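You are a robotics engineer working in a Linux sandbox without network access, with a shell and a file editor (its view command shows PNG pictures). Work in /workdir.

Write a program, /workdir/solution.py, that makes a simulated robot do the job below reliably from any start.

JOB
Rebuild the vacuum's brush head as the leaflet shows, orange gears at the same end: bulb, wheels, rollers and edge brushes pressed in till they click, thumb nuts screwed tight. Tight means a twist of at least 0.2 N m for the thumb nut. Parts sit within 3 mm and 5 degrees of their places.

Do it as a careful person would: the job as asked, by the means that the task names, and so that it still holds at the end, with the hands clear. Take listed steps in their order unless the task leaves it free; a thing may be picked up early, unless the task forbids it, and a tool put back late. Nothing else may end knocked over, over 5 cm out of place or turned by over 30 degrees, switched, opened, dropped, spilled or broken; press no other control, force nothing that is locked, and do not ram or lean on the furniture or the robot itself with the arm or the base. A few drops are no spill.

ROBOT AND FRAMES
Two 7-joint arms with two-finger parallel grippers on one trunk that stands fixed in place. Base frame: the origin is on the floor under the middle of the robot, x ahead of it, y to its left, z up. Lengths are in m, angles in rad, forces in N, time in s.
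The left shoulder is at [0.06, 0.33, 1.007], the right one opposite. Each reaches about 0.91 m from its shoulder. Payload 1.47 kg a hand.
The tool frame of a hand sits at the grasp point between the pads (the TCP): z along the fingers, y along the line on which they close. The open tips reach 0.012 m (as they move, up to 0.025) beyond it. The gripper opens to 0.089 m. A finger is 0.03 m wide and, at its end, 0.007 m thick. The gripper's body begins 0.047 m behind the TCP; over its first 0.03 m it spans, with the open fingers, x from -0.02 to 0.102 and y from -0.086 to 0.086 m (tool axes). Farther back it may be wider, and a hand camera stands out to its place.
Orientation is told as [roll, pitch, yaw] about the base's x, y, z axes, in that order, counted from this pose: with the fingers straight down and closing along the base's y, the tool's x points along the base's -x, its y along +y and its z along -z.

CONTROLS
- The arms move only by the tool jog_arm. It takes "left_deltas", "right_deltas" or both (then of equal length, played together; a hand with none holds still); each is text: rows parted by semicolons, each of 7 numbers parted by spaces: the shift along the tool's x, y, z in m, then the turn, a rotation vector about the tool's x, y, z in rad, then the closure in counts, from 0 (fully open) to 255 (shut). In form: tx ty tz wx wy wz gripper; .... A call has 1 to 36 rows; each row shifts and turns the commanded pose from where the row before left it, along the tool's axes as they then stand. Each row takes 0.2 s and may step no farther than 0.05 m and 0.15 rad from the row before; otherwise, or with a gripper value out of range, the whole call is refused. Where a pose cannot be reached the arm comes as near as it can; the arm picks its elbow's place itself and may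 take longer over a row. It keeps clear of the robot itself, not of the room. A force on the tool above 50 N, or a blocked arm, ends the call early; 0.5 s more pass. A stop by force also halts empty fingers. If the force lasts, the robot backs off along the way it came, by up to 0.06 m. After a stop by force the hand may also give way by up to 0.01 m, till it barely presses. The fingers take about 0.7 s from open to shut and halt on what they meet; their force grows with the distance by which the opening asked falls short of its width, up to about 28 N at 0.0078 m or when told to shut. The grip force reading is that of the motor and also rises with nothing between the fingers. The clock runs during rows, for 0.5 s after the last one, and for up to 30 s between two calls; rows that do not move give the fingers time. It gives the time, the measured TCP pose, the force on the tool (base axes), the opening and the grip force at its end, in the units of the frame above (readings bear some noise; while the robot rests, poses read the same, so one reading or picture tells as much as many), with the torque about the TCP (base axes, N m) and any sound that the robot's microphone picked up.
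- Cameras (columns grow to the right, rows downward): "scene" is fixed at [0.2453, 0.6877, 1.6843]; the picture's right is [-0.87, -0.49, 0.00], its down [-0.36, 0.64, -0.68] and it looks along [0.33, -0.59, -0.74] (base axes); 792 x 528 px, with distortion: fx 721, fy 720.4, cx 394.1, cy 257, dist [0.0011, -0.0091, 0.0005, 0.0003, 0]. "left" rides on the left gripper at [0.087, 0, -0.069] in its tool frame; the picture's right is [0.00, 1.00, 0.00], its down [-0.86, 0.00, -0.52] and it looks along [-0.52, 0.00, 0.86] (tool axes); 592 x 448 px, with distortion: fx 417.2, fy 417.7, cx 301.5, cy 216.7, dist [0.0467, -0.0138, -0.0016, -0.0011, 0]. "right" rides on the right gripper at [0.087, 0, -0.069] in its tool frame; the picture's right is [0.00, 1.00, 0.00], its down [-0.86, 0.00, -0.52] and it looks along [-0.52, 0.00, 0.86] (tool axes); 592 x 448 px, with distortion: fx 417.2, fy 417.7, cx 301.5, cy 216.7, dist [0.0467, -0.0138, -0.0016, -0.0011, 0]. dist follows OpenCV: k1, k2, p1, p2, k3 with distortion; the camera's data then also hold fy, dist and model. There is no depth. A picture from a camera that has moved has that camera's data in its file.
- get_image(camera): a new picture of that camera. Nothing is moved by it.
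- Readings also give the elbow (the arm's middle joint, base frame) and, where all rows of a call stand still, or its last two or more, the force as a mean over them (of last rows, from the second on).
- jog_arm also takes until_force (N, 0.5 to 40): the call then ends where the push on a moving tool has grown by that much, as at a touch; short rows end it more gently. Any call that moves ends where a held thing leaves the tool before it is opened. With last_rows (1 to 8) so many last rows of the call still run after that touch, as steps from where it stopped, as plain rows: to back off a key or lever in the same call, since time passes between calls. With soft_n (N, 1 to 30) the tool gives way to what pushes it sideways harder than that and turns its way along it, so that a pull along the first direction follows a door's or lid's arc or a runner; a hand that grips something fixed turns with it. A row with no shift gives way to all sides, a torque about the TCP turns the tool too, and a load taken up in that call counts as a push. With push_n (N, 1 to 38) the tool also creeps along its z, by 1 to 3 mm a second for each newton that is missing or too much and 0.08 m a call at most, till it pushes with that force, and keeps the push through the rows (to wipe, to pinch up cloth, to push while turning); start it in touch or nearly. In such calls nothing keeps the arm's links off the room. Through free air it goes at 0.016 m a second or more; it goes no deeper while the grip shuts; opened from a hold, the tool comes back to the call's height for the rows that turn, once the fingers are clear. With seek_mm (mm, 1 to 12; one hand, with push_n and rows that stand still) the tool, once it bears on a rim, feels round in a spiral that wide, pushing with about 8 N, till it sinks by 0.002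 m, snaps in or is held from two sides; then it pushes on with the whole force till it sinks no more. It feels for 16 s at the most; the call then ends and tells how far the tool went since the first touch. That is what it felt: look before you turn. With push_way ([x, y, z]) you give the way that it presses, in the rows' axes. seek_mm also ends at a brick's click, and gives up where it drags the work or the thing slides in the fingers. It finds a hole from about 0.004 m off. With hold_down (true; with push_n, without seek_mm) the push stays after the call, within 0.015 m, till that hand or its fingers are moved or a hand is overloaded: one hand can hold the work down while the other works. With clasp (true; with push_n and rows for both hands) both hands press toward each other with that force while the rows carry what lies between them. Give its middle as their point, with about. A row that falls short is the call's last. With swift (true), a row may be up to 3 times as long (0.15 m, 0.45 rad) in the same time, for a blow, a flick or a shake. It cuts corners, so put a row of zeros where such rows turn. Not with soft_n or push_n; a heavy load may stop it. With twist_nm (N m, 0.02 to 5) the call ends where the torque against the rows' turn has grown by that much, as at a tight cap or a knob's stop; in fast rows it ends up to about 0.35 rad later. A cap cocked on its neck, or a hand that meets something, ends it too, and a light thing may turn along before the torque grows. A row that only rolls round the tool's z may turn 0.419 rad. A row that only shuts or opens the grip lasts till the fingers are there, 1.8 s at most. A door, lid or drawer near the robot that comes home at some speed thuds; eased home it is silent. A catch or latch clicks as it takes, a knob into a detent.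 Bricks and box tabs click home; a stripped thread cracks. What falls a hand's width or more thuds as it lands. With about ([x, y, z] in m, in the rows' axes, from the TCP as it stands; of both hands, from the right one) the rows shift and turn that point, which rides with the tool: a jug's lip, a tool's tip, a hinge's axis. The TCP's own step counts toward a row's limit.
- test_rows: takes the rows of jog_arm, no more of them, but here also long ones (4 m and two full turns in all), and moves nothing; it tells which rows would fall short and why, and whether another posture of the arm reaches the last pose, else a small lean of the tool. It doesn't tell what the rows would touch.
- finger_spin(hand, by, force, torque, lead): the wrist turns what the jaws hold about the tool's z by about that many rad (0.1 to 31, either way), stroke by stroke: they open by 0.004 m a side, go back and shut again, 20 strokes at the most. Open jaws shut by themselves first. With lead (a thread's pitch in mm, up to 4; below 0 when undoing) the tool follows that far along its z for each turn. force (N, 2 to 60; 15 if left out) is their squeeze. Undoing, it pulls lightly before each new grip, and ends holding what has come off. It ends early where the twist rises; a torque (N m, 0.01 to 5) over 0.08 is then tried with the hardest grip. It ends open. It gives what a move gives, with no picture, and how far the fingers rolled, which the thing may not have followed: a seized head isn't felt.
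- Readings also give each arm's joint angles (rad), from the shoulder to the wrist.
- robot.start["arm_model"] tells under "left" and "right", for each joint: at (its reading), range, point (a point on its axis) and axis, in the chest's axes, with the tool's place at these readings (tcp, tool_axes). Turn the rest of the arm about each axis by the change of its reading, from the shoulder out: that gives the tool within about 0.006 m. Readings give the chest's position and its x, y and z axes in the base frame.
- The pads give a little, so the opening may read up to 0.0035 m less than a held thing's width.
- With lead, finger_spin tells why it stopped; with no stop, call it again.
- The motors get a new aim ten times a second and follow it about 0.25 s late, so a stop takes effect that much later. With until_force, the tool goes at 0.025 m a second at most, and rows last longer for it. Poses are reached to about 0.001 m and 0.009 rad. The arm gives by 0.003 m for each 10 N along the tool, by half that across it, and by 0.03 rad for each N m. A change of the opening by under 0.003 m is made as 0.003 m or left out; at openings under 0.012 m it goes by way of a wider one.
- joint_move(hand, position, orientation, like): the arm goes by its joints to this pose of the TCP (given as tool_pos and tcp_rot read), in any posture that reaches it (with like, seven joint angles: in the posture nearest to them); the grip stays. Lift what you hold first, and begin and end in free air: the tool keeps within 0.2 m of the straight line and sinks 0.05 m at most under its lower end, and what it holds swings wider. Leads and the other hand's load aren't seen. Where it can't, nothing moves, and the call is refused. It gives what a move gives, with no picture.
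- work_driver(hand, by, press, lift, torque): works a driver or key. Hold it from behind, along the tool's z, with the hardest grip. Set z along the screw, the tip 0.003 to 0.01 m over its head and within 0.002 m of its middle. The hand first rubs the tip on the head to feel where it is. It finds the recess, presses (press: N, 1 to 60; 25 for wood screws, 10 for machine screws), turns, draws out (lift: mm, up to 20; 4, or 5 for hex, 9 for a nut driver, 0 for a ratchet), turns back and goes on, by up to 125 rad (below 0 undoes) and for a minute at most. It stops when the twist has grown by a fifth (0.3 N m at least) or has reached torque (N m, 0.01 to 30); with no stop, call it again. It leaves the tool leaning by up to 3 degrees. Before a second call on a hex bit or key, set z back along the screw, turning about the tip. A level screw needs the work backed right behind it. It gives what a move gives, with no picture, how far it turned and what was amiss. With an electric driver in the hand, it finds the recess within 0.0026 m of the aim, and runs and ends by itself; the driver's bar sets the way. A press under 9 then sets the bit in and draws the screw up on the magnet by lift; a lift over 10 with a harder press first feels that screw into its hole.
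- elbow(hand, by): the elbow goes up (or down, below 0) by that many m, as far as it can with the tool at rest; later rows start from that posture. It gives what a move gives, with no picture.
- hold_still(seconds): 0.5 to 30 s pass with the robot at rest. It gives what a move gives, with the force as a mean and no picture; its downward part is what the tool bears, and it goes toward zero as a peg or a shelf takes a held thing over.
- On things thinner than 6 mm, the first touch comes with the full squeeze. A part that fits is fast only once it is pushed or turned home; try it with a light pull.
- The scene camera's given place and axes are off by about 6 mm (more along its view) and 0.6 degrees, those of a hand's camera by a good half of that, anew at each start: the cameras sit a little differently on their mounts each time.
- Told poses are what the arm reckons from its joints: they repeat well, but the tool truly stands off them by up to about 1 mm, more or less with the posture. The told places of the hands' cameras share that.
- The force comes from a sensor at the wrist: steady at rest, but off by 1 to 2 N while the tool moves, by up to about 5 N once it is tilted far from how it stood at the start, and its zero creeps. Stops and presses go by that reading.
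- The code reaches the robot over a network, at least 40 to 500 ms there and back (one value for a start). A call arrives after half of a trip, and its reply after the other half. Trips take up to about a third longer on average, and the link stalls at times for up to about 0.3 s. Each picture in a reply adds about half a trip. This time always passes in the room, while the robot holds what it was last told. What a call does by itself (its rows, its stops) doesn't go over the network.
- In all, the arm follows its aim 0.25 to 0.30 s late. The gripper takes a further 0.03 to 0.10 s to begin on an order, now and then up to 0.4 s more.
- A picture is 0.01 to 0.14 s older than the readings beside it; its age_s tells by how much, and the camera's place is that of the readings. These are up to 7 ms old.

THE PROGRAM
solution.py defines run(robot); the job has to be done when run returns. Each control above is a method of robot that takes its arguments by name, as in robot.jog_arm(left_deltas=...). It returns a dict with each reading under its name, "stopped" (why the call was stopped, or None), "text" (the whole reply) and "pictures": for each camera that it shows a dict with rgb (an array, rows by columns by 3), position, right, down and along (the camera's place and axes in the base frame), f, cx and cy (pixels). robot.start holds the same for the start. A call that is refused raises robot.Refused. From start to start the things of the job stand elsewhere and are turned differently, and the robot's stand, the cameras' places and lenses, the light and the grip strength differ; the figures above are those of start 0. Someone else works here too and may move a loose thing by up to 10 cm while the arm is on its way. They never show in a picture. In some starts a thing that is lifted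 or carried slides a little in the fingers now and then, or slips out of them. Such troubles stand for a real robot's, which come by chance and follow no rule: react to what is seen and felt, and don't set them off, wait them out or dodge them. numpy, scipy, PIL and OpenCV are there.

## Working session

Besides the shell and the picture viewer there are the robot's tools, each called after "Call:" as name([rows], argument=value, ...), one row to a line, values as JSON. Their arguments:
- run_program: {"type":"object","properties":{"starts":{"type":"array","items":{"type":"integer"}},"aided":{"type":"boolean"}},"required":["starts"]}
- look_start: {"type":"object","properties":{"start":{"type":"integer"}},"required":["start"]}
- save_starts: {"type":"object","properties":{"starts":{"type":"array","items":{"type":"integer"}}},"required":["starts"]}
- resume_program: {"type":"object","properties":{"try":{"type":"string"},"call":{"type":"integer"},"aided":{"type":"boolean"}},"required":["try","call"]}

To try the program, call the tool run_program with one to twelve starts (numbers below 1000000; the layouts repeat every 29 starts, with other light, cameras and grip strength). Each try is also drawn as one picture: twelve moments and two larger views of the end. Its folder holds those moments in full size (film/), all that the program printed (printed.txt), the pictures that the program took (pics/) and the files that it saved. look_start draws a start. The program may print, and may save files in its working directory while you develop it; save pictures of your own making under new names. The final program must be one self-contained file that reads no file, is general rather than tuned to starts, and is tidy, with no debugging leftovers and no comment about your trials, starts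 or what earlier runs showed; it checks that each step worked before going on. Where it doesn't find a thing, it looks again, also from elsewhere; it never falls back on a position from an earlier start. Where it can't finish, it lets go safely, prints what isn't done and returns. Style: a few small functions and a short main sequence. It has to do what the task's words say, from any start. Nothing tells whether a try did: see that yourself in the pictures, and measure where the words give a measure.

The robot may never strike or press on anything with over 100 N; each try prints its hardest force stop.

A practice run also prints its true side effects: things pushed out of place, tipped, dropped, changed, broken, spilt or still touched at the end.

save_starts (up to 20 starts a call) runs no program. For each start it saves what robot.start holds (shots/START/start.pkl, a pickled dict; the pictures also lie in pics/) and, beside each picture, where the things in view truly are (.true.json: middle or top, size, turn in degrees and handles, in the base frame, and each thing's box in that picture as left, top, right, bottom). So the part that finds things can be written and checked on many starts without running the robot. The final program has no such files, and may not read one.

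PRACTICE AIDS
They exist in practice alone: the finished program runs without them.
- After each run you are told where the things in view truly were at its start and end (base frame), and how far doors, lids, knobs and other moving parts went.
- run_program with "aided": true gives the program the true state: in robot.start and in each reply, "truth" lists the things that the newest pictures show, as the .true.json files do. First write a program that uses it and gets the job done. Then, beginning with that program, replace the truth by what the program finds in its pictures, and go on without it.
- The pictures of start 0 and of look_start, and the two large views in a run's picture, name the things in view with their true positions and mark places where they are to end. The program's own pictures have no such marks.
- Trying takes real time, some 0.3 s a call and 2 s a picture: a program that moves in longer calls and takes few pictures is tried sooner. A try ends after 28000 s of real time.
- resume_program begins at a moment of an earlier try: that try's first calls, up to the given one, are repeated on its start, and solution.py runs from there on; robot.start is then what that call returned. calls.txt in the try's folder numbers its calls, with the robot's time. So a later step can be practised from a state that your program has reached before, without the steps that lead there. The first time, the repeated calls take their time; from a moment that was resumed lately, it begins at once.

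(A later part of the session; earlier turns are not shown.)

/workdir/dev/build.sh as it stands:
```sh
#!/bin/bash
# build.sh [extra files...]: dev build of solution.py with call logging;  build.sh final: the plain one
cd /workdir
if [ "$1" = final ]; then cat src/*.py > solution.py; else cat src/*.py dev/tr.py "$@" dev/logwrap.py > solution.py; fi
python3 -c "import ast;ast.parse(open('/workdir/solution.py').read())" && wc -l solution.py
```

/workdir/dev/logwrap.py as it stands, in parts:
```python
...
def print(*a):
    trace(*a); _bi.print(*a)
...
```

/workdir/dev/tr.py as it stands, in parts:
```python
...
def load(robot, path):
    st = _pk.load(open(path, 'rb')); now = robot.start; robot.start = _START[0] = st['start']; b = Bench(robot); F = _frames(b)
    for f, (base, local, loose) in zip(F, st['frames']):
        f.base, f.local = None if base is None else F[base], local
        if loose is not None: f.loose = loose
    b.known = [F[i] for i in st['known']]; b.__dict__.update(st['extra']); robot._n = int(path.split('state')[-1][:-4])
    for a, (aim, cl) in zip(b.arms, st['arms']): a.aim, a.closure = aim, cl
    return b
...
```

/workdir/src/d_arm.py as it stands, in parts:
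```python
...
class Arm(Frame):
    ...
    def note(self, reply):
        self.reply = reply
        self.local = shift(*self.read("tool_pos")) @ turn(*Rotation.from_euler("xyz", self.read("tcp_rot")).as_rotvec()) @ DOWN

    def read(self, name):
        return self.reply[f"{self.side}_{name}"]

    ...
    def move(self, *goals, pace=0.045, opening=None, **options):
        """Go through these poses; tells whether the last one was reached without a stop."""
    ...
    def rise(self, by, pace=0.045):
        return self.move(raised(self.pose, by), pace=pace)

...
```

```bash
cd /workdir && cat dev/logwrap.py dev/lg.py dev/off.py; python3 dev/brief.py 013; ls runs/013_start0 | head -40; ls runs/013_start0/film
```

```text
# ---- development only: log every call
import pickle as _pk, time as _tm, builtins as _bi
_tf = []
def trace(*a):
    if not _tf: _tf.append(open('trace.txt', 'w'))
    _bi.print(*a, file=_tf[0], flush=True)
def print(*a):
    trace(*a); _bi.print(*a)
class _Log:
    def __init__(s, r):
        s._r = r; s.start = r.start; s.Refused = r.Refused; s._n = 0; s._f = open('log.pkl', 'wb'); s._t = _tm.time()
        _pk.dump(('start', {}, s._pack(r.start)), s._f)
    def _pack(s, r):
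        r = dict(r); P = {}
        for k, p in (r.get('pictures') or {}).items():
            P[k] = {**p, 'rgb': cv2.imencode('.png', p['rgb'])[1]}
        r['pictures'] = P
        return r
    def __getattr__(s, name):
        def call(**k):
            r = getattr(s._r, name)(**k); s._n += 1
            _pk.dump((name, k, s._pack(r)), s._f); s._f.flush()
            h = k.get('hand') or k.get('camera') or ('left' if 'left_deltas' in k else 'right')
            if name == 'get_image': _TRUTH[0] = r.get('truth'); trace('  #%d pic %s  real %.0f' % (s._n, h, _tm.time() - s._t)); return r
            ex = [(a, b) for a, b in r.items() if not a.startswith(('left_', 'right_', 'chest', 'text', 'truth', 'stopped', 'pictures', 'arm_model')) and a != 't' and 'allow' not in a]
            g = lambda n: r.get(h + '_' + n)
            if g('tool_pos') is None: trace('  #%d %s' % (s._n, name), r.get('text')); return r
            trace('  #%d t%.0f %s %s' % (s._n, r['t'], name[:5], h[0].upper()), {a: b for a, b in k.items() if 'deltas' not in a and a not in ('hand', 'position', 'orientation', 'like')} or '',
                  np.round(np.array(g('tool_pos')) * 1e3 - [0, 0, 750], 1).tolist(), np.round(np.degrees(g('tcp_rot')), 1).tolist(), 'F', g('wrist_force'), 'T', g('ft_torque'), 'w%.1f' % (g('gripper_width') * 1e3), 'f%.0f' % g('finger_force'),
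                  'q3 %.2f' % g('joint angles')[2] if abs(g('joint angles')[2]) > 0.4 else '', (r['stopped'] or '').replace('the force on the tool changed by as much as was asked','FORCE').replace('stopped in ','')[:70], ex or '')
            return r
        return call
_run = run
def run(robot):
    _START[0] = robot.start; _run(_Log(robot))
import pickle,cv2,numpy as np,glob,sys
def calls(run):
    out=[];f=open(glob.glob(f'/workdir/runs/{run}*/log.pkl')[0] if not run.startswith('/') else run,'rb')
    while True:
        try: out.append(pickle.load(f))
        except (EOFError,pickle.UnpicklingError): return out
def unpack(r):
    return {**r,'pictures':{k:{**p,'rgb':cv2.imdecode(p['rgb'],1)} for k,p in r['pictures'].items()}}
def tile(ims,cols,out='/workdir/view/a.png'):
    h=max(i.shape[0] for i in ims);w=max(i.shape[1] for i in ims);rows=(len(ims)+cols-1)//cols
    W=np.zeros((rows*h,cols*w,3),np.uint8)
    for i,im in enumerate(ims): W[i//cols*h:i//cols*h+im.shape[0],i%cols*w:i%cols*w+im.shape[1]]=im
    cv2.imwrite(out,W)
def nice(rgb,sc=1,label=''):
    im=rgb.astype(np.float32);im=(255*(im/np.percentile(im,99.5)).clip(0,1)**0.75).astype(np.uint8)[...,::-1]
    im=cv2.resize(im,None,fx=sc,fy=sc,interpolation=cv2.INTER_CUBIC if sc>1 else cv2.INTER_AREA)
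    cv2.putText(im,label,(4,14),0,0.5,(0,255,255),1);return im
if __name__=='__main__':  # lg.py cols scale run:n,n,n ...
    ims=[]
    for a in sys.argv[3:]:
        run,ns=a.split(':');C=calls(run+'/' if 'start' in run else run) if False else calls('/workdir/runs/'+run+'/log.pkl')
        for n in ns.split(','):
            for k,p in unpack(C[int(n)][2])['pictures'].items(): ims.append(nice(p['rgb'],float(sys.argv[2])*592/p['rgb'].shape[1],f'{run} #{n} {k}'))
    tile(ims,int(sys.argv[1]))
# offline helpers: exec this
import sys,glob,time,json
sys.path.insert(0,'/workdir/dev')
from lg import *
for _f in sorted(glob.glob('/workdir/src/*.py')): exec(compile(open(_f).read(),_f,'exec'))
np.set_printoptions(precision=2,suppress=True,linewidth=200)
def tool_of(r,h): return shift(*r[h+'_tool_pos'])@turn(*Rotation.from_euler('xyz',r[h+'_tcp_rot']).as_rotvec())@DOWN
def view_at(C,n,mounts=None):
    h=C[n][1]['camera'];r=[c[2] for c in C[:n] if h+'_tool_pos' in c[2]][-1];p=unpack(C[n][2])['pictures'][h]
    v=View(p,mounts[h] if mounts else Frame(local=MOUNT),tool_of(r,h),r[h+'_gripper_width']);v.rgb=p['rgb'];v.truth=C[n][2].get('truth');return v
def overlay(v,shown,scene=None,sc=1.5,label=''):
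    im=nice(v.rgb,sc,label)
    for _,t,pts,n in traces([v],shown,scene or shown):
        for u in (v.pixels(carry(t.pose,pts))+0.5)*sc-0.5: cv2.circle(im,(int(u[0]*16),int(u[1]*16)),8,(255,0,255),-1,cv2.LINE_AA,4)
    return im
def show(P): s=steps(P);return np.r_[s[:3]*1e3,np.degrees(s[3:])]
import pickle
def bench_at(run,n):
    st=pickle.load(open(f'/workdir/runs/{run}/state{n}.pkl','rb'))
    class R: start=st['start']
    b=Bench(R());F=[b.table, b.shell, *b.trays, *b.parts, *b.arms, *[a.mount for a in b.arms]]
    seats=[p.seat for p in b.parts]
    for f,(base,local,loose) in zip(F,st['frames']):
        f.base,f.local=None if base is None else F[base],local
        if loose is not None: f.loose=loose
    b.known=[F[i] for i in st['known']];b.__dict__.update(st['extra']);return b
def states(run): return sorted(int(f.split('state')[-1][:-4]) for f in glob.glob(f'/workdir/runs/{run}/state*.pkl'))
===== 013_start0

65 circuit board: chk 0.63 [-0.1,0.4,-0.1]t0 ih 0.73[-0.2,1.0,0.0]t0 ih 0.71[0.2,0.8,-0.5]t1 H0.2 chk 0.47 [-32.9,3.0,-15.7]t90
89 bulb: chk 0.71 [-0.3,0.8,0.1]t0 ih 0.48[-0.4,0.2,-0.4]t1 ih 0.51[-0.1,-0.1,-0.0]t1 H0.6 SNAP37.3 chk 0.75 [0.0,0.1,0.5]t0
120 idler gear: chk 0.49 [-0.0,0.2,0.2]t11 ih 0.07[0.3,0.0,0.3]t11 ih 0.10[-0.2,-0.2,-0.3]t11 H18.9 seek0.4 chk 0.46 [-0.8,0.7,0.5]t11
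143 bearing block: chk 0.71 [0.6,0.6,0.1]t0 ih 0.67[0.4,0.9,0.1]t1 ih 0.62[0.6,0.5,0.8]t1 H15.1 seek0.2 chk 0.72 [-0.3,0.7,0.5]t0
168 bearing block: chk 0.66 [-0.1,-0.0,-0.2]t0 ih 0.56[-0.4,-0.1,0.3]t0 ih 0.54[-0.7,-0.4,0.3]t0 H-0.0 chk 0.66 [-1.0,0.7,0.2]t0
190 motor: chk 0.62 [-0.6,-9.0,-0.2]t11 ih 0.47[-0.4,-9.0,0.3]t12 ih 0.55[-0.2,-8.9,1.4]t12 H-1.1 chk 0.53 [-0.6,-9.5,-0.2]t11
214 lens: chk 0.92 [0.0,0.1,-0.3]t0 ih 0.86[-0.6,0.8,-0.5]t0 ih 0.86[-0.0,0.8,-0.7]t0 H0.5 chk 0.92 [0.8,-0.0,0.9]t0
236 brush roll: chk 0.79 [-0.3,-0.0,1.0]t11 ih 0.65[-0.5,1.0,0.3]t12 ih 0.63[0.3,0.6,0.6]t12 H0.2 chk 0.82 [-0.5,1.7,0.7]t11
260 rear wheel: chk 0.59 [0.2,-0.0,0.6]t11 ih 0.69[-0.2,-0.1,0.1]t11 ih 0.60[0.0,-0.2,0.3]t11 H0.5 SNAP29.7 chk 0.47 [-0.1,0.8,0.7]t11
288 rear wheel: chk 0.57 [0.3,-0.3,-0.0]t11 ih 0.65[-0.5,0.0,-0.7]t11 ih 0.74[-0.5,0.1,-0.5]t11 H1.8 SNAP31.7 chk 0.65 [-0.1,0.1,0.7]t32
324 sole plate: chk 0.70 [-0.8,-0.9,8.5]t0 ih 0.67[-0.0,-0.0,8.1]t0 ih 0.71[-0.5,-0.5,7.0]t0 H1.6 chk 0.70 [0.0,-0.1,8.3]t0
345 thumb nut: chk 0.85 [-0.1,-0.5,-0.5]t0 ih 0.59[0.4,0.1,-0.4]t0 ih 0.58[-0.1,-0.2,-0.5]t0 H10.9 >: [[1.0, 0.0, 0.0], [0.0, 1.0, 0.0], [0.0, 0.0, 1.0]] >fingers rolled: 20.769 >strokes: 7 >: [[1.0, 0.0, 0.0], [0.0, 1.0, 0.0], [0.0, 0.0, 1.0]] >fingers rolled: 15.708 >strokes: 6 >: [[1.0, 0.0, 0.0], [0.0, 1.0, 0.0], [0.0, 0.0, 1.0]] >fingers rolled: 5.393 >strokes: 5 >stopped: the twist at the wrist rose to the torque asked for chk 0.60 [-0.7,0.3,1.9]t0
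372 done:
===== 013_start1

66 circuit board: chk 0.61 [-1.0,0.7,0.5]t2 ih 0.76[-0.3,0.1,0.5]t0 ih 0.74[0.2,-0.7,0.9]t0 H0.5 chk 0.02 [-11.4,-1.4,-6.8]t77
89 bulb: chk 0.76 [-0.4,0.5,0.7]t0 ih 0.55[0.5,0.3,1.6]t0 ih 0.39[-1.0,0.4,-0.6]t1 H6.7 seek0.0 LIMIT chk 0.78 [-0.6,0.0,0.7]t0
124 idler gear: chk 0.49 [-0.6,-0.4,1.0]t11 ih 0.03[-0.0,1.0,0.6]t12 ih 0.03[-0.2,0.7,1.3]t12 H0.3 chk 0.41 [-0.6,0.7,1.6]t11
148 bearing block: chk 0.71 [-1.0,-0.5,0.7]t0 ih 0.68[0.3,0.2,1.4]t1 ih 0.66[-0.2,0.4,1.3]t1 H0.8 chk 0.70 [-0.2,0.5,0.4]t0
170 bearing block: chk 0.67 [-1.5,-1.7,-0.1]t0 ih 0.47[0.0,0.6,-0.3]t0 ih 0.49[-0.4,0.8,0.1]t1 H-0.2 chk 0.68 [0.3,0.7,0.7]t0
194 motor: chk 0.61 [0.1,-10.0,0.3]t11 ih 0.40[-0.1,-9.8,1.3]t11 ih 0.46[-0.4,-9.2,0.9]t11 H-1.4 chk 0.60 [-0.0,-9.1,0.9]t11
216 lens: chk 0.86 [-1.6,2.1,0.2]t0 ih 0.74[0.2,-1.9,-0.0]t0 ih 0.76[-0.0,-1.1,0.7]t1 WIDE H37.5 seek18.3 chk 0.88 [20.2,0.6,-3.6]t0
241 brush roll: chk 0.80 [-0.4,-0.4,1.5]t11 ih 0.63[0.2,0.8,2.4]t11 ih 0.67[0.1,0.2,1.0]t11 WIDE H-1.4 chk 0.77 [0.2,-0.5,1.7]t11
262 rear wheel: chk 0.71 [-0.9,0.5,0.9]t11 ih 0.50[-0.8,0.2,1.4]t12 ih 0.55[-1.6,1.2,-2.8]t12 H-1.2 SNAP2.0 chk 0.55 [0.6,1.3,0.8]t12
295 rear wheel: chk 0.65 [0.0,-0.3,1.1]t11 ih 0.65[-1.4,0.5,0.8]t12 ih 0.70[-1.3,0.8,0.1]t11 H1.0 SNAP28.9 chk 0.61 [-1.0,-0.0,1.6]t12
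334 sole plate: chk 0.71 [0.0,0.3,9.0]t0 ih 0.55[0.2,-0.1,8.9]t1 WIDE ih 0.30[-0.8,0.2,8.1]t8 LIMIT H21.7 seek19.3 chk 0.41 [-2.8,13.1,-13.8]t0
359 thumb nut: chk 0.82 [51.9,31.1,3.1]t0 ih 0.65[-7.2,-55.2,-85.9]t12 WIDE ih 0.59[-7.9,-55.1,-30.7]t12 WIDE H14.3 >: [[1.0, 0.0, 0.0], [0.0, 1.0, 0.0], [0.0, 0.0, 1.0]] >stops so far: 3, the hardest at 52 N >fingers rolled: 8.203 >strokes: 3 >stopped: the grip shut on nothing chk -0.00 [-47.9,-12.0,-27.4]t11
383 done:
===== 013_start2

66 circuit board: chk 0.74 [0.3,0.9,0.0]t0 ih 0.64[-0.5,1.6,-0.6]t1 ih 0.71[-0.5,1.2,-0.7]t1 H-0.1 chk 0.57 [0.5,0.5,0.9]t0
89 bulb: chk 0.80 [0.1,0.2,-0.1]t0 ih 0.52[0.3,0.9,0.1]t0 ih 0.47[0.1,0.6,-0.8]t1 H8.1 seek1.2 SNAP39.4 chk 0.79 [-0.2,0.4,0.1]t0
121 idler gear: chk 0.48 [1.1,0.3,0.2]t11 ih 0.06[0.9,-0.2,0.3]t12 ih 0.11[-0.2,0.2,-0.2]t12 H0.2 chk 0.41 [0.1,-0.3,1.5]t11
145 bearing block: chk 0.74 [-0.1,-0.0,0.0]t0 ih 0.70[0.9,1.1,0.8]t1 ih 0.70[0.9,0.1,0.4]t1 H-0.2 chk 0.72 [-0.2,0.8,-0.3]t0
169 bearing block: chk 0.69 [-0.4,-0.3,0.0]t0 ih 0.42[0.3,0.3,-0.5]t1 ih 0.50[0.7,0.4,0.0]t1 H-0.1 chk 0.70 [0.6,0.2,0.3]t0
192 motor: chk 0.64 [-0.1,-9.6,0.7]t11 ih 0.32[-0.1,-9.7,0.4]t11 ih 0.28[0.4,-9.9,0.6]t11 H0.9 chk 0.59 [0.8,-9.5,0.6]t11
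216 lens: chk 0.90 [0.3,0.1,0.5]t0 ih 0.83[0.6,0.4,0.5]t0 ih 0.82[0.3,0.2,1.5]t0 H-0.3 chk 0.94 [0.7,0.2,0.6]t0
239 brush roll: chk 0.78 [0.1,1.0,1.3]t11 ih 0.43[0.7,-0.5,-0.1]t11 ih 0.67[0.4,-0.3,1.3]t11 H-0.8 chk 0.80 [1.1,-0.5,0.8]t11
263 rear wheel: chk 0.68 [0.4,1.2,0.5]t11 ih 0.56[1.1,0.3,-0.2]t12 ih 0.65[-0.9,0.1,-3.2]t11 H-0.5 SNAP13.7 chk 0.61 [0.2,-0.1,1.3]t11
289 rear wheel: chk 0.67 [-0.9,0.6,0.0]t11 ih 0.65[0.2,0.0,1.1]t11 ih 0.59[-2.6,0.3,-3.5]t11 H-1.8 SNAP12.6 chk 0.63 [1.5,0.4,1.6]t16
324 sole plate: chk 0.72 [-0.4,-0.4,8.5]t0 ih 0.55[-0.1,-1.0,7.6]t0 ih 0.59[-0.1,-2.1,7.0]t1 H15.6 seek2.5 chk 0.73 [0.6,-0.5,8.8]t0
350 thumb nut: chk 0.77 [-0.6,-0.5,-0.7]t0 ih 0.64[-0.4,-1.0,-0.3]t0 ih 0.65[-0.2,-0.6,-0.7]t0 H10.9 >: [[1.0, 0.0, 0.0], [0.0, 1.0, 0.0], [0.0, 0.0, 1.0]] >fingers rolled: 20.769 >strokes: 7 >: [[1.0, 0.0, 0.0], [0.0, 1.0, 0.0], [0.0, 0.0, 1.0]] >fingers rolled: 15.708 >strokes: 6 >: [[1.0, 0.0, 0.0], [0.0, 1.0, 0.0], [0.0, 0.0, 1.0]] >fingers rolled: 6.336 >strokes: 5 >stopped: the twist at the wrist rose to the torque asked for chk 0.67 [0.3,-0.2,1.3]t0
372 done:
===== 013_start4

65 circuit board: chk 0.70 [-0.3,0.9,-0.8]t0 ih 0.77[0.1,0.7,-0.6]t1 ih 0.74[-0.3,0.4,-1.1]t1 H1.2 chk 0.54 [-29.0,-20.4,-16.5]t90
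89 bulb: chk 0.77 [0.2,-0.8,-1.3]t0 ih 0.52[0.9,-0.6,-1.6]t0 ih 0.47[0.9,-0.2,-1.7]t1 H2.5 SNAP0.0 chk 0.75 [0.1,-0.4,-0.4]t0
123 idler gear: chk 0.45 [0.5,-0.6,-0.8]t11 ih 0.07[0.4,-0.1,0.2]t12 ih 0.12[-0.4,0.8,-0.8]t12 H0.7 chk 0.45 [1.8,-1.2,-0.0]t11
147 bearing block: chk 0.74 [0.1,0.0,-0.6]t0 ih 0.69[-0.3,-0.3,-1.4]t1 ih 0.69[-1.1,-0.5,-1.8]t0 H0.5 chk 0.69 [0.4,-0.9,-0.5]t0
170 bearing block: chk 0.68 [0.9,-0.0,-0.7]t0 ih 0.59[0.6,-0.5,-1.2]t0 ih 0.61[0.2,-0.1,-0.8]t0 H-0.7 chk 0.68 [-0.2,-0.1,-1.0]t0
192 motor: chk 0.64 [0.5,-10.4,-1.1]t11 ih 0.48[0.6,-10.0,-0.5]t11 ih 0.58[-0.1,-10.7,-0.5]t11 H0.1 chk 0.44 [2.2,-10.8,-0.8]t11
214 lens: chk 0.88 [-0.2,0.8,-0.6]t0 ih 0.76[-0.3,-0.7,-0.1]t0 ih 0.80[0.6,-0.5,-0.3]t0 H39.0 seek21.5 chk 0.86 [0.5,-3.9,19.4]t25
239 brush roll: chk 0.79 [-0.9,0.1,-0.4]t11 ih 0.66[0.6,2.3,-1.8]t11 ih 0.66[0.2,0.9,-1.3]t11 WIDE H0.4 chk 0.77 [0.0,-1.7,-0.4]t11
263 rear wheel: chk 0.70 [1.2,-0.1,-0.2]t11 ih 0.57[0.7,0.4,-1.0]t11 ih 0.52[0.9,-0.1,-0.6]t11 H1.1 SNAP29.4 chk 0.57 [0.2,0.3,-0.1]t0
293 rear wheel: chk 0.64 [-0.0,-0.2,-1.3]t11 ih 0.66[-0.2,0.0,-1.1]t12 ih 0.73[-0.8,-0.3,-1.8]t12 SNAP1.1 H2.2 chk 0.60 [1.5,-0.3,0.6]t13
337 sole plate: chk 0.60 [0.6,0.5,10.0]t0 ih 0.63[-0.4,1.1,9.6]t1 WIDE ih 0.37[-0.1,1.6,9.0]t9 WIDE H21.2 seek18.3 chk 0.38 [-0.8,8.9,-14.7]t0
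363 thumb nut: chk 0.85 [-1.0,1.0,-0.1]t0 ih 0.63[-0.0,-0.6,-0.1]t0 WIDE ih 0.59[-0.3,-0.3,-0.1]t0 WIDE H12.3 >: [[1.0, 0.0, 0.0], [0.0, 1.0, 0.0], [0.0, 0.0, 1.0]] >stops so far: 1 >fingers rolled: 5.061 >strokes: 2 >stopped: the grip shut on nothing chk 0.02 [-51.4,-7.1,-27.3]t2
387 done:
calls.txt
film
film.png
log.pkl
pics
printed.txt
solution.py
state120.pkl
state143.pkl
state168.pkl
state190.pkl
state214.pkl
state236.pkl
state260.pkl
state288.pkl
state324.pkl
state345.pkl
state365.pkl
state372.pkl
state65.pkl
state89.pkl
trace.txt
00_0s.png
01_28s.png
02_65s.png
03_121s.png
04_153s.png
05_190s.png
06_254s.png
07_324s.png
08_402s.png
09_498s.png
10_622s.png
11_810s.png
```

```bash
cd /workdir && awk '/state 57|state 58|state 5[0-9] |state 6[0-9] /{f=1} f{print}' runs/013_start0/trace.txt | head -5; grep -n "state" runs/013_start0/trace.txt; nproc; free -g
```

```text
--- state 65 circuit board
    plan_move === circuit board left (0, 1.8, 6, (0, 0, 0)) grasp [0.0, 0.0, 31.0, 0.0, 0.0, 0.0] open (0.0178, 0.0178)
  #66 t171 jog_a L  [637.8, 290.2, 129.0] [0.1, -0.1, -90.4] F [0.2, 0.2, 0.0] T [-0.03, 0.02, 0.0] w60.4 f0   
  #67 pic left  real 533
    match drive tray span 0.012 -> 0.51 [630.1, 362.2, 0.0, 0.0, -0.1, -90.8]
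130:--- state 65 circuit board
165:--- state 89 bulb
207:--- state 120 idler gear
242:--- state 143 bearing block
279:--- state 168 bearing block
312:--- state 190 motor
347:--- state 214 lens
380:--- state 236 brush roll
415:--- state 260 rear wheel
454:--- state 288 rear wheel
503:--- state 324 sole plate
536:--- state 345 thumb nut
566:--- state 365 nut on stud
586:--- state 372 done
2
               total        used        free      shared  buff/cache   available
Mem:               3           0           3           0           0           3
Swap:              0           0           0
```

```bash
cd /workdir && sed -n 130,165p runs/013_start0/trace.txt | cut -c1-220; sed -n 560,586p runs/013_start0/trace.txt | cut -c1-260; for s in 1 2 4; do grep -A34 "state .* circuit board" runs/013_start$s/trace.txt | tail -14 | cut -c1-200; done
```

```text
--- state 65 circuit board
    plan_move === circuit board left (0, 1.8, 6, (0, 0, 0)) grasp [0.0, 0.0, 31.0, 0.0, 0.0, 0.0] open (0.0178, 0.0178)
  #66 t171 jog_a L  [637.8, 290.2, 129.0] [0.1, -0.1, -90.4] F [0.2, 0.2, 0.0] T [-0.03, 0.02, 0.0] w60.4 f0   
  #67 pic left  real 533
    match drive tray span 0.012 -> 0.51 [630.1, 362.2, 0.0, 0.0, -0.1, -90.8]
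    check circuit board 0.63 local [72.6, 10.1, 23.0, 0.2, -0.1, 0.3] true circuit board [-0.1, 0.4, -0.1] yaw -90.0 tilt 0
  #68 t173 jog_a L  [638.3, 289.9, 93.6] [0.4, -0.1, -90.5] F [0.3, 0.1, 0.2] T [-0.02, 0.03, 0.0] w18.2 f0   
  #69 t175 jog_a L {'until_force': 5} [638.1, 289.6, 53.4] [0.4, -0.1, -90.5] F [0.3, 0.0, 0.2] T [-0.01, 0.05, 0.01] w18.2 f0   
  #70 t176 jog_a L  [638.2, 289.6, 53.8] [0.4, -0.1, -90.5] F [0.4, 0.3, 0.2] T [-0.05, 0.06, 0.0] w18.2 f0   
  #71 t177 jog_a L  [638.2, 289.6, 53.7] [0.4, -0.1, -90.5] F [0.4, 0.1, 0.1] T [-0.03, 0.05, 0.0] w18.2 f0   
  #72 t178 jog_a L  [639.6, 289.0, 54.5] [-0.1, -0.3, -90.5] F [0.3, 0.2, 0.1] T [-0.04, 0.04, -0.01] w18.2 f0   
  #73 t179 jog_a L  [639.5, 290.5, 54.8] [0.7, -0.5, -90.5] F [0.2, 0.2, 0.3] T [-0.03, 0.02, 0.0] w18.2 f0   
  #74 t180 jog_a L  [639.0, 290.4, 53.2] [0.5, -0.5, -90.4] F [-0.8, 0.1, 0.0] T [-0.01, 0.11, 0.03] w2.0 f24   
  #75 t181 jog_a L  [639.1, 290.3, 77.9] [0.6, -0.5, -90.5] F [0.3, 0.0, -0.2] T [-0.01, 0.04, -0.02] w2.0 f25   
  #76 t184 jog_a L  [605.2, 111.6, 126.1] [0.1, 0.1, -90.0] F [0.3, 0.3, -0.3] T [-0.05, 0.04, 0.0] w2.0 f24   
  #77 pic left  real 576
    in_hand circuit board 0.73 local [-0.7, -0.0, 30.1, -0.5, 0.0, 0.1] true circuit board [-0.2, 1.0, 0.0] yaw -90.0 tilt 0
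    match shell span 0.012 -> 0.71 [576.4, 61.0, -0.2, -0.0, 0.0, -89.9]
  #78 t185 jog_a L  [606.1, 111.9, 69.7] [-0.4, 0.2, -90.0] F [0.2, 0.3, 0.0] T [-0.05, 0.03, 0.0] w2.0 f25   
  #79 pic left  real 584
    in_hand circuit board 0.71 local [-0.8, -0.1, 30.2, -0.4, 0.2, 0.1] true circuit board [0.2, 0.8, -0.5] yaw -90.0 tilt 1
    match shell span 0.012 -> 0.67 [576.2, 60.9, -0.2, -0.0, -0.0, -90.0]
  #80 t187 jog_a L  [606.1, 112.0, 66.3] [-0.4, 0.2, -90.0] F [0.5, 0.1, -0.4] T [-0.02, 0.07, 0.0] w2.0 f24   
  #81 t187 jog_a L  [605.8, 112.0, 65.9] [-0.4, 0.2, -90.0] F [0.5, 0.2, -0.2] T [-0.02, 0.06, 0.0] w2.0 f24   
  #82 t188 jog_a L  [606.3, 111.6, 67.4] [-0.6, -0.5, -90.0] F [0.6, 0.3, -0.1] T [-0.06, 0.08, 0.0] w2.0 f25   
  #83 t189 jog_a L  [606.5, 111.9, 65.9] [-0.2, -0.2, -90.0] F [0.5, 0.1, 0.0] T [-0.03, 0.08, 0.0] w2.0 f24   
  #84 t190 jog_a L  [606.2, 111.8, 67.0] [-0.9, 0.0, -89.4] F [0.3, 0.2, -0.2] T [-0.03, 0.05, 0.0] w2.0 f24   
  #85 t193 jog_a L {'until_force': 5} [607.1, 111.5, 53.1] [-0.2, -0.2, -90.0] F [0.1, 0.3, 0.6] T [-0.03, 0.04, 0.01] w2.0 f24  row 10 (left hand): FORCE; the commanded pose now lies on the row's li 
    lower_into circuit board HIGH 0.2
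  #86 t194 jog_a L  [607.0, 111.5, 52.7] [-0.2, -0.2, -90.1] F [0.1, 0.1, -0.6] T [-0.01, 0.05, -0.05] w18.2 f0   
  #87 t196 jog_a L  [607.2, 112.0, 76.9] [-0.1, -0.2, -90.0] F [0.2, 0.3, -0.3] T [-0.07, 0.02, 0.0] w18.5 f0   
  #88 t197 jog_a L  [605.5, 111.8, 128.8] [-0.2, -0.2, -90.3] F [0.2, 0.2, -0.3] T [-0.04, 0.03, 0.01] w60.4 f0   
  #89 pic left  real 631
    match shell span 0.012 -> 0.65 [576.6, 61.0, -0.3, 0.1, 0.0, -90.0]
    check circuit board 0.47 local [-50.0, 30.3, 23.0, -1.0, 0.1, -0.0] true circuit board [-32.9, 3.0, -15.7] yaw -106.0 tilt 90
--- state 89 bulb
  #361 t628 jog_a R  [638.5, -119.9, 88.7] [-0.1, 0.6, -49.4] F [-0.3, 0.1, -0.7] T [-0.04, -0.07, -0.01] w26.1 f28   
  #362 t628 jog_a R  [640.3, -120.3, 90.0] [-0.2, 0.6, -49.4] F [-0.3, 0.1, -0.6] T [-0.03, -0.07, -0.01] w26.1 f28   
  #363 t629 jog_a R  [639.7, -118.9, 91.0] [0.4, 0.5, -49.4] F [-0.3, -0.1, -0.8] T [0.0, -0.06, -0.01] w26.1 f28   
  #364 t630 jog_a R  [639.3, -120.6, 89.0] [-0.1, 0.6, -49.4] F [-0.4, 0.1, -1.0] T [-0.03, -0.09, -0.01] w26.1 f28   
  #365 t632 jog_a R {'until_force': 5} [639.9, -119.7, 84.7] [-0.1, 0.6, -49.4] F [-0.3, 0.0, -0.8] T [-0.03, -0.07, -0.01] w26.1 f28  row 5 (right hand): FORCE; the commanded pose now lies on the row's li 
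    lower_into thumb nut HIGH 10.9
--- state 365 nut on stud
  #366 t696 finge R {'by': 31, 'force': 25, 'torque': 0.3, 'lead': 1.0} [639.1, -119.7, 82.5] [-0.2, -0.3, 20.0] F [-0.3, 0.0, -1.1] T [-0.02, -0.07, -0.01] w38.9 f0 q3 -0.48  [('fingers rolled', 20.769), ('strokes', 7)]
: [[1.0, 0.0, 0.0], [0.0, 1.0, 0.0], [0.0, 0.0, 1.0]]
fingers rolled: 20.769
strokes: 7
  #367 t758 finge R {'by': 31, 'force': 25, 'torque': 0.3, 'lead': 1.0} [639.4, -119.9, 80.4] [0.1, -0.2, 19.6] F [-0.4, -0.1, -1.0] T [-0.01, -0.08, -0.01] w38.3 f0 q3 -0.46  [('fingers rolled', 15.708), ('strokes', 6)]
: [[1.0, 0.0, 0.0], [0.0, 1.0, 0.0], [0.0, 0.0, 1.0]]
fingers rolled: 15.708
strokes: 6
  #368 t802 finge R {'by': 31, 'force': 25, 'torque': 0.3, 'lead': 1.0} [638.7, -120.2, 79.8] [0.2, -0.1, 136.1] F [0.0, -0.3, -0.8] T [0.02, -0.03, 0.0] w39.3 f0  the twist at the wrist rose to the torque asked for [('fingers rolled', 5.393), ('strokes', 5)]
: [[1.0, 0.0, 0.0], [0.0, 1.0, 0.0], [0.0, 0.0, 1.0]]
fingers rolled: 5.393
strokes: 5
stopped: the twist at the wrist rose to the torque asked for
  #369 t803 jog_a R  [638.7, -120.2, 79.8] [0.2, -0.1, 136.1] F [0.1, -0.3, -0.9] T [0.03, -0.01, -0.01] w41.9 f0   
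  #370 t805 jog_a R  [638.8, -120.2, 103.9] [0.2, -0.1, 136.1] F [-0.1, -0.3, -1.3] T [0.03, -0.04, 0.0] w41.9 f0   
  #371 t810 jog_a R  [638.8, -120.2, 150.3] [0.1, -0.2, -49.5] F [-0.3, -0.4, -1.0] T [0.04, -0.06, -0.01] w60.1 f0 q3 0.46  
  #372 pic right  real 3008
    match shell span 0.012 -> 0.58 [565.2, -70.1, -0.0, 0.1, -0.0, -89.7]
    check thumb nut 0.60 local [50.5, 73.3, 53.1, -0.2, -0.2, 140.0] true thumb nut [-0.7, 0.3, 1.9] yaw -153.0 tilt 0
--- state 372 done
    match shell span 0.012 -> 0.61 [578.6, 60.6, -1.2, -0.0, 0.1, -89.4]
  #81 t210 jog_a L  [608.8, 110.2, 66.6] [0.4, -0.3, -89.6] F [0.3, -0.1, 0.6] T [0.03, 0.03, 0.0] w1.9 f24   
  #82 t211 jog_a L  [608.8, 110.2, 66.9] [0.4, -0.3, -89.6] F [0.4, -0.1, 0.5] T [0.03, 0.05, 0.0] w1.9 f24   
  #83 t213 jog_a L  [607.6, 110.8, 66.7] [0.4, -0.3, -89.6] F [0.3, -0.2, 0.4] T [0.03, 0.04, 0.0] w1.9 f24   
  #84 t214 jog_a L  [607.9, 110.7, 66.5] [0.2, -0.1, -89.3] F [0.0, -0.3, 0.1] T [0.05, -0.01, 0.0] w1.9 f24   
  #85 t216 jog_a L {'until_force': 5} [608.6, 110.4, 53.0] [0.2, -0.2, -89.3] F [0.5, -0.2, 0.8] T [0.02, 0.02, -0.01] w1.9 f24  row 9 (left hand): FORCE; the commanded pose now lies on the row's lin 
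    lower_into circuit board HIGH 0.5
  #86 t218 jog_a L  [608.5, 110.4, 52.9] [0.2, -0.2, -89.2] F [0.4, -0.6, 0.3] T [0.07, 0.02, 0.05] w18.3 f0   
  #87 t220 jog_a L  [608.2, 110.5, 77.6] [0.2, -0.2, -89.3] F [0.5, -0.3, 0.2] T [0.06, 0.07, 0.0] w18.3 f0   
  #88 t222 jog_a L  [607.8, 110.5, 127.9] [-0.3, 0.1, -89.3] F [0.5, -0.4, 0.3] T [0.06, 0.06, 0.0] w60.1 f0   
  #89 pic left  real 676
    match shell span 0.012 -> 0.56 [579.5, 60.3, -1.2, -0.0, -0.0, -89.8]
    check circuit board 0.02 local [-50.0, 30.0, 23.0, 0.3, -0.0, 0.6] true circuit board [-11.4, -1.4, -6.8] yaw -131.0 tilt 77
--- state 89 bulb
    match shell span 0.012 -> 0.68 [579.5, 61.1, -0.1, -0.1, 0.1, -89.4]
  #81 t199 jog_a L  [609.0, 111.7, 67.5] [1.1, -1.2, -89.4] F [0.2, -0.1, -0.3] T [0.01, 0.05, 0.0] w6.0 f27   
  #82 t200 jog_a L  [609.0, 111.8, 67.4] [1.1, -1.2, -89.4] F [0.1, 0.0, -0.1] T [0.01, 0.03, 0.01] w6.0 f28   
  #83 t201 jog_a L  [608.2, 112.1, 67.7] [1.4, -0.8, -89.4] F [0.2, -0.1, -0.2] T [0.02, 0.06, 0.01] w6.0 f27   
  #84 t202 jog_a L  [608.1, 111.9, 67.6] [1.1, -1.3, -89.4] F [0.4, -0.1, -0.1] T [0.01, 0.08, 0.01] w6.0 f27   
  #85 t205 jog_a L {'until_force': 5} [608.4, 111.1, 53.5] [1.2, -1.3, -89.4] F [1.1, -0.6, 0.4] T [0.02, -0.01, -0.02] w6.0 f28  row 9 (left hand): FORCE; the commanded pose now lies on the row's lin
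    lower_into circuit board HIGH -0.1
  #86 t206 jog_a L  [608.1, 111.2, 53.2] [1.2, -1.2, -89.4] F [0.2, -0.1, 0.0] T [0.02, 0.05, -0.01] w18.0 f0   
  #87 t208 jog_a L  [607.7, 111.3, 77.7] [1.2, -1.3, -89.4] F [0.2, 0.0, -0.2] T [0.0, 0.04, 0.0] w18.0 f0   
  #88 t209 jog_a L  [607.7, 111.8, 128.6] [0.0, -0.1, -89.4] F [0.5, 0.1, -0.6] T [-0.01, 0.1, 0.0] w60.0 f0   
  #89 pic left  real 625
    match shell span 0.012 -> 0.67 [579.0, 61.8, -1.0, -0.0, 0.2, -89.4]
    check circuit board 0.57 local [-49.4, 29.9, 23.1, 0.3, -0.0, -0.2] true circuit board [0.5, 0.5, 0.9] yaw -89.0 tilt 0
--- state 89 bulb
    match shell span 0.012 -> 0.64 [628.7, 58.9, 0.3, -0.0, -0.1, -89.7]
  #80 t188 jog_a L  [656.9, 108.8, 68.9] [0.8, -0.6, -90.2] F [0.0, -0.1, -0.2] T [0.01, -0.02, -0.01] w2.0 f24   
  #81 t189 jog_a L  [657.1, 108.7, 69.1] [0.8, -0.6, -90.2] F [0.1, -0.1, -0.3] T [0.01, 0.01, 0.0] w2.0 f25   
  #82 t190 jog_a L  [658.6, 109.7, 67.8] [0.3, -0.8, -90.2] F [0.1, -0.3, 0.2] T [0.05, 0.01, -0.01] w2.0 f25   
  #83 t191 jog_a L  [658.5, 109.8, 67.7] [0.5, -0.4, -90.2] F [-0.1, -0.2, -0.1] T [0.03, -0.02, 0.0] w2.0 f24   
  #84 t192 jog_a L  [658.6, 109.5, 69.1] [0.9, -0.7, -89.7] F [0.1, 0.0, 0.0] T [0.0, 0.0, -0.01] w2.0 f24   
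  #85 t194 jog_a L {'until_force': 5} [658.1, 108.8, 55.5] [0.5, -0.4, -90.2] F [-0.1, -0.2, 0.3] T [0.03, 0.0, -0.01] w2.0 f24  row 10 (left hand): FORCE; the commanded pose now lies on the row's li 
    lower_into circuit board HIGH 1.2
  #86 t195 jog_a L  [658.1, 108.8, 55.4] [0.5, -0.4, -90.3] F [-0.1, 0.2, 0.0] T [-0.01, -0.01, -0.06] w18.3 f0   
  #87 t197 jog_a L  [656.9, 109.1, 79.2] [0.5, -0.4, -90.3] F [-0.1, 0.2, -0.1] T [-0.03, -0.01, 0.0] w17.9 f0   
  #88 t198 jog_a L  [657.0, 110.1, 128.8] [0.1, -0.2, -89.7] F [-0.6, 0.3, -0.5] T [-0.01, -0.08, 0.0] w60.5 f0   
  #89 pic left  real 617
    match shell span 0.012 -> 0.66 [628.5, 59.2, 0.6, -0.0, -0.0, -89.5]
    check circuit board 0.54 local [-49.9, 30.0, 23.0, 0.8, 0.1, 0.3] true circuit board [-29.0, -20.4, -16.5] yaw -71.0 tilt 90
```

```bash
cd /workdir && cat dev/ex7.py dev/ex8.py; sed -n 84,92p runs/013_start0/calls.txt | cut -c1-200; ls runs; python3 dev/lg.py 3 0.8 013_start0:67,79,89 013_start2:67,79,89
```

```text
def run(robot):
    b = Bench(robot); L, R = b.arms
    for a in b.arms: a.settle(a.home)
    R.travel(hand_pose([0.50, -0.06, TABLE + 0.42], np.pi, (0, -0.5)), opening=0.089)
    P = hand_pose([0.50, -0.06, TABLE + 0.22], -np.pi / 2, (-1.5, 0))
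    print(L.posture(P))
    L.note(robot.joint_move(hand='left', position=P[:3, 3].tolist(), orientation=Rotation.from_matrix((P @ DOWN)[:3, :3]).as_euler("xyz").tolist())); L.aim = P
    for o in 0.042, 0.015:
        L.move(opening=o); R.look()
    P = P @ turn(z=-np.pi / 2)
    L.note(robot.joint_move(hand='left', position=P[:3, 3].tolist(), orientation=Rotation.from_matrix((P @ DOWN)[:3, :3]).as_euler("xyz").tolist())); L.aim = P
    R.look()
def run(robot):
    z='0 0 0 0 0 0 255'
    robot.jog_arm(left_deltas=';'.join([z]*8), push_n=12)
    robot.jog_arm(left_deltas=';'.join([z]*3))
    robot.jog_arm(left_deltas=';'.join([z]*8), push_n=20, soft_n=1)
    robot.jog_arm(left_deltas=';'.join([z]*3))
    robot.jog_arm(left_deltas=';'.join([z]*10), push_n=30)
    robot.jog_arm(left_deltas=';'.join([z]*10), push_n=38)
    robot.jog_arm(left_deltas=';'.join([z]*10), push_n=38, hold_down=True)
    for i in range(3): robot.jog_arm(left_deltas=';'.join(['0 0 0.001 0 0 0 255']*3))
    robot.jog_arm(left_deltas='0 0 0 0 0 0 180')
    robot.jog_arm(left_deltas=';'.join(['0 0 -0.01 0 0 0 180']*5))
    robot.get_image(camera='left')
84 189.9 s jog_arm
85 192.8 s jog_arm
86 193.8 s jog_arm
87 195.6 s jog_arm
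88 197.2 s jog_arm
89 197.2 s get_image
90 204.1 s jog_arm
91 204.2 s get_image
92 207.2 s jog_arm
002_start1
004_start0
005_start0
006_start0
007_start1
007_start10
007_start2
007_start3
007_start4
007_start5
007_start6
007_start7
008_start0
008_start10
008_start3
008_start5
009_start0
010_start0
010_start3
011_start3
012_start3
013_start0
013_start1
013_start2
013_start4
```

View /workdir/view/a.png

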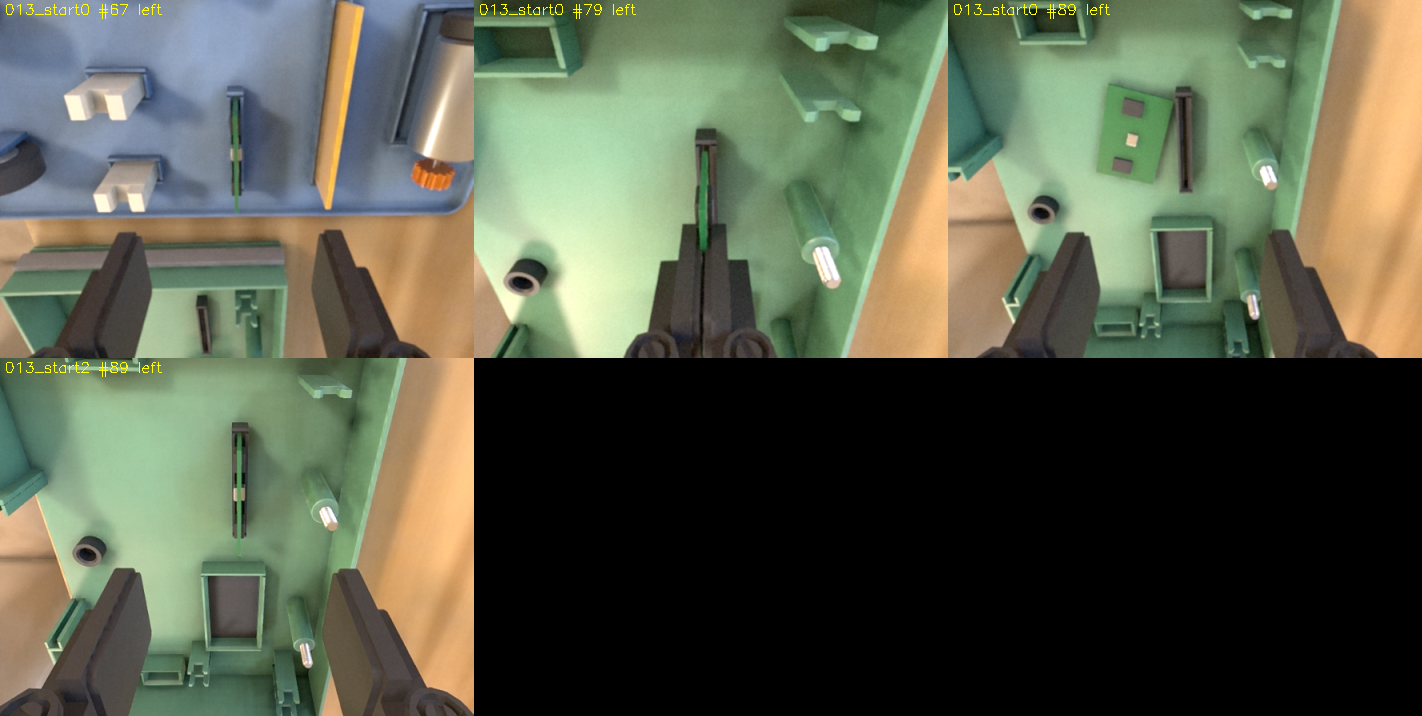

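```bash
cd /workdir && cat > dev/e1.py <<'E'
def tru(r, name):
    return [(np.round(np.array(t['centre']) * 1e3 - [0, 0, 750], 1).tolist(), t['yaw'], t['tilt']) for t in r.get('truth') or [] if name in t['name']]
def resumed(robot, path):
    b = load(robot, path)
    for a in b.arms:
        a.note(robot._r.start); a.aim = a.pose
        w = a.read('gripper_width'); a.closure = 255 if a.read('finger_force') > 10 else round(255 * np.clip(1 - w / 0.089, 0, 1))
    return b
E
cat > dev/ex9.py <<'E'
def run(robot):
    b = resumed(robot, '/workdir/runs/013_start0/state65.pkl'); L, R = b.arms
    def pic(tag): print(tag, tru(robot.get_image(camera='left'), 'board'))
    pic('held')
    for o in 0.006, 0.012, 0.018, 0.03:
        L.move(opening=o); pic(o)
    for k in range(3):
        L.rise(0.008, pace=0.004); pic('up')
E
dev/build.sh dev/e1.py dev/ex9.py
```

```text
1124 solution.py
```

Call:
resume_program(try="013_start0", call=85, aided=true)

```text
start 0: the program ran to its end; ended at 203 s after 15 calls; force stops 0; side effects: none; picture: runs/014_start0/film.png
truly, at the start (base frame, m): brush head shell middle [0.698, -0.045, 0.78], turned -89.0 degrees; brush roll middle [0.7, 0.337, 0.778], turned 2.0 degrees; brush motor middle [0.833, 0.208, 0.772], turned -88.0 degrees; idler gear middle [0.638, 0.273, 0.773], turned -88.0 degrees; circuit board middle [0.716, 0.18, 0.773], turned -88.0 degrees; headlamp lens middle [0.767, 0.207, 0.774], turned -88.0 degrees; sole plate middle [0.748, -0.38, 0.771], turned -90.0 degrees; squeegee strip middle [0.618, -0.38, 0.764], turned -90.0 degrees; bearing block middle [0.649, 0.213, 0.774], turned -88.0 degrees; bearing block middle [0.651, 0.158, 0.774], turned -88.0 degrees; headlamp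 bulb middle [0.702, 0.27, 0.77], turned -88.0 degrees; rear wheel middle [0.579, 0.246, 0.779], turned -88.0 degrees; front roller middle [0.61, -0.275, 0.766], turned -90.0 degrees; edge brush middle [0.544, -0.304, 0.76], turned 98.0 degrees; thumb nut middle [0.574, -0.354, 0.76], turned -24.0 degrees; rear wheel middle [0.581, 0.171, 0.779], turned -88.0 degrees
truly, at the end (base frame, m): brush head shell middle [0.577, 0.062, 0.78], turned -89.0 degrees; brush roll middle [0.63, 0.448, 0.778], turned 0.0 degrees; brush motor middle [0.757, 0.314, 0.772], turned -90.0 degrees; idler gear middle [0.565, 0.386, 0.773], turned -90.0 degrees; circuit board middle [0.607, 0.112, 0.773], turned -89.0 degrees; headlamp lens middle [0.691, 0.315, 0.774], turned -90.0 degrees; sole plate middle [0.737, -0.383, 0.771], turned -90.0 degrees; squeegee strip middle [0.607, -0.383, 0.764], turned -90.0 degrees; bearing block middle [0.574, 0.326, 0.774], turned -90.0 degrees; bearing block middle [0.573, 0.271, 0.774], turned -90.0 degrees; headlamp bulb middle [0.629, 0.381, 0.77], turned -90.0 degrees; rear wheel middle [0.505, 0.361, 0.779], turned -90.0 degrees; rear wheel middle [0.504, 0.286, 0.779], turned -90.0 degrees; front roller middle [0.6, -0.489, 0.766], turned -90.0 degrees; edge brush middle [0.548, -0.479, 0.763], turned 0.0 degrees; thumb nut middle [0.575, -0.424, 0.76], turned -113.0 degrees
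held [([607.0, 112.0, 23.0], -90.0, 0)]
0.006 [([607.0, 112.0, 23.0], -90.0, 0)]
0.012 [([606.0, 112.0, 24.0], -89.0, 0)]
0.018 [([606.0, 112.0, 24.0], -89.0, 1)]
0.03 [([606.0, 112.0, 23.0], -89.0, 0)]
up [([607.0, 112.0, 23.0], -89.0, 3)]
up [([607.0, 112.0, 23.0], -89.0, 3)]
up [([607.0, 112.0, 23.0], -89.0, 3)]
```

```bash
cd /workdir; cut -c1-200 runs/014_start0/trace.txt; python3 dev/lg.py 4 0.6 014_start0:1,3,5,7,9,11,13,15
```

```text
  #66 pic left  real 4
held [([607.0, 112.0, 23.0], -90.0, 0)]
  #67 t195 jog_a L  [607.1, 111.5, 53.3] [-0.2, -0.2, -90.0] F [0.3, 0.0, 0.8] T [-0.04, 0.03, 0.0] w2.0 f10   
  #68 pic left  real 16
0.006 [([607.0, 112.0, 23.0], -90.0, 0)]
  #69 t196 jog_a L  [606.6, 112.4, 53.2] [-0.1, -0.2, -90.1] F [0.5, -0.6, -0.4] T [-0.06, 0.01, -0.04] w11.9 f0   
  #70 pic left  real 24
0.012 [([606.0, 112.0, 24.0], -89.0, 0)]
  #71 t197 jog_a L  [606.6, 112.5, 53.0] [-0.1, -0.2, -90.2] F [0.3, 0.2, -0.6] T [-0.06, 0.02, -0.06] w18.2 f0   
  #72 pic left  real 31
0.018 [([606.0, 112.0, 24.0], -89.0, 1)]
  #73 t199 jog_a L  [607.0, 112.5, 53.3] [-0.2, -0.2, -90.0] F [0.0, 0.6, -0.2] T [-0.1, 0.0, 0.0] w29.7 f1   
  #74 pic left  real 41
0.03 [([606.0, 112.0, 23.0], -89.0, 0)]
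  #75 t200 jog_a L  [607.5, 112.7, 61.9] [-0.1, -0.2, -90.0] F [0.5, 0.2, 0.2] T [-0.03, 0.06, 0.0] w30.4 f0   
  #76 pic left  real 48
up [([607.0, 112.0, 23.0], -89.0, 3)]
  #77 t202 jog_a L  [607.3, 113.0, 70.3] [-0.1, -0.2, -90.0] F [0.4, 0.3, -0.1] T [-0.06, 0.06, -0.01] w30.4 f0   
  #78 pic left  real 53
up [([607.0, 112.0, 23.0], -89.0, 3)]
  #79 t203 jog_a L  [607.1, 113.4, 78.5] [-0.2, -0.2, -90.0] F [0.3, 0.2, -0.2] T [-0.04, 0.03, 0.01] w30.4 f0   
  #80 pic left  real 58
up [([607.0, 112.0, 23.0], -89.0, 3)]
```

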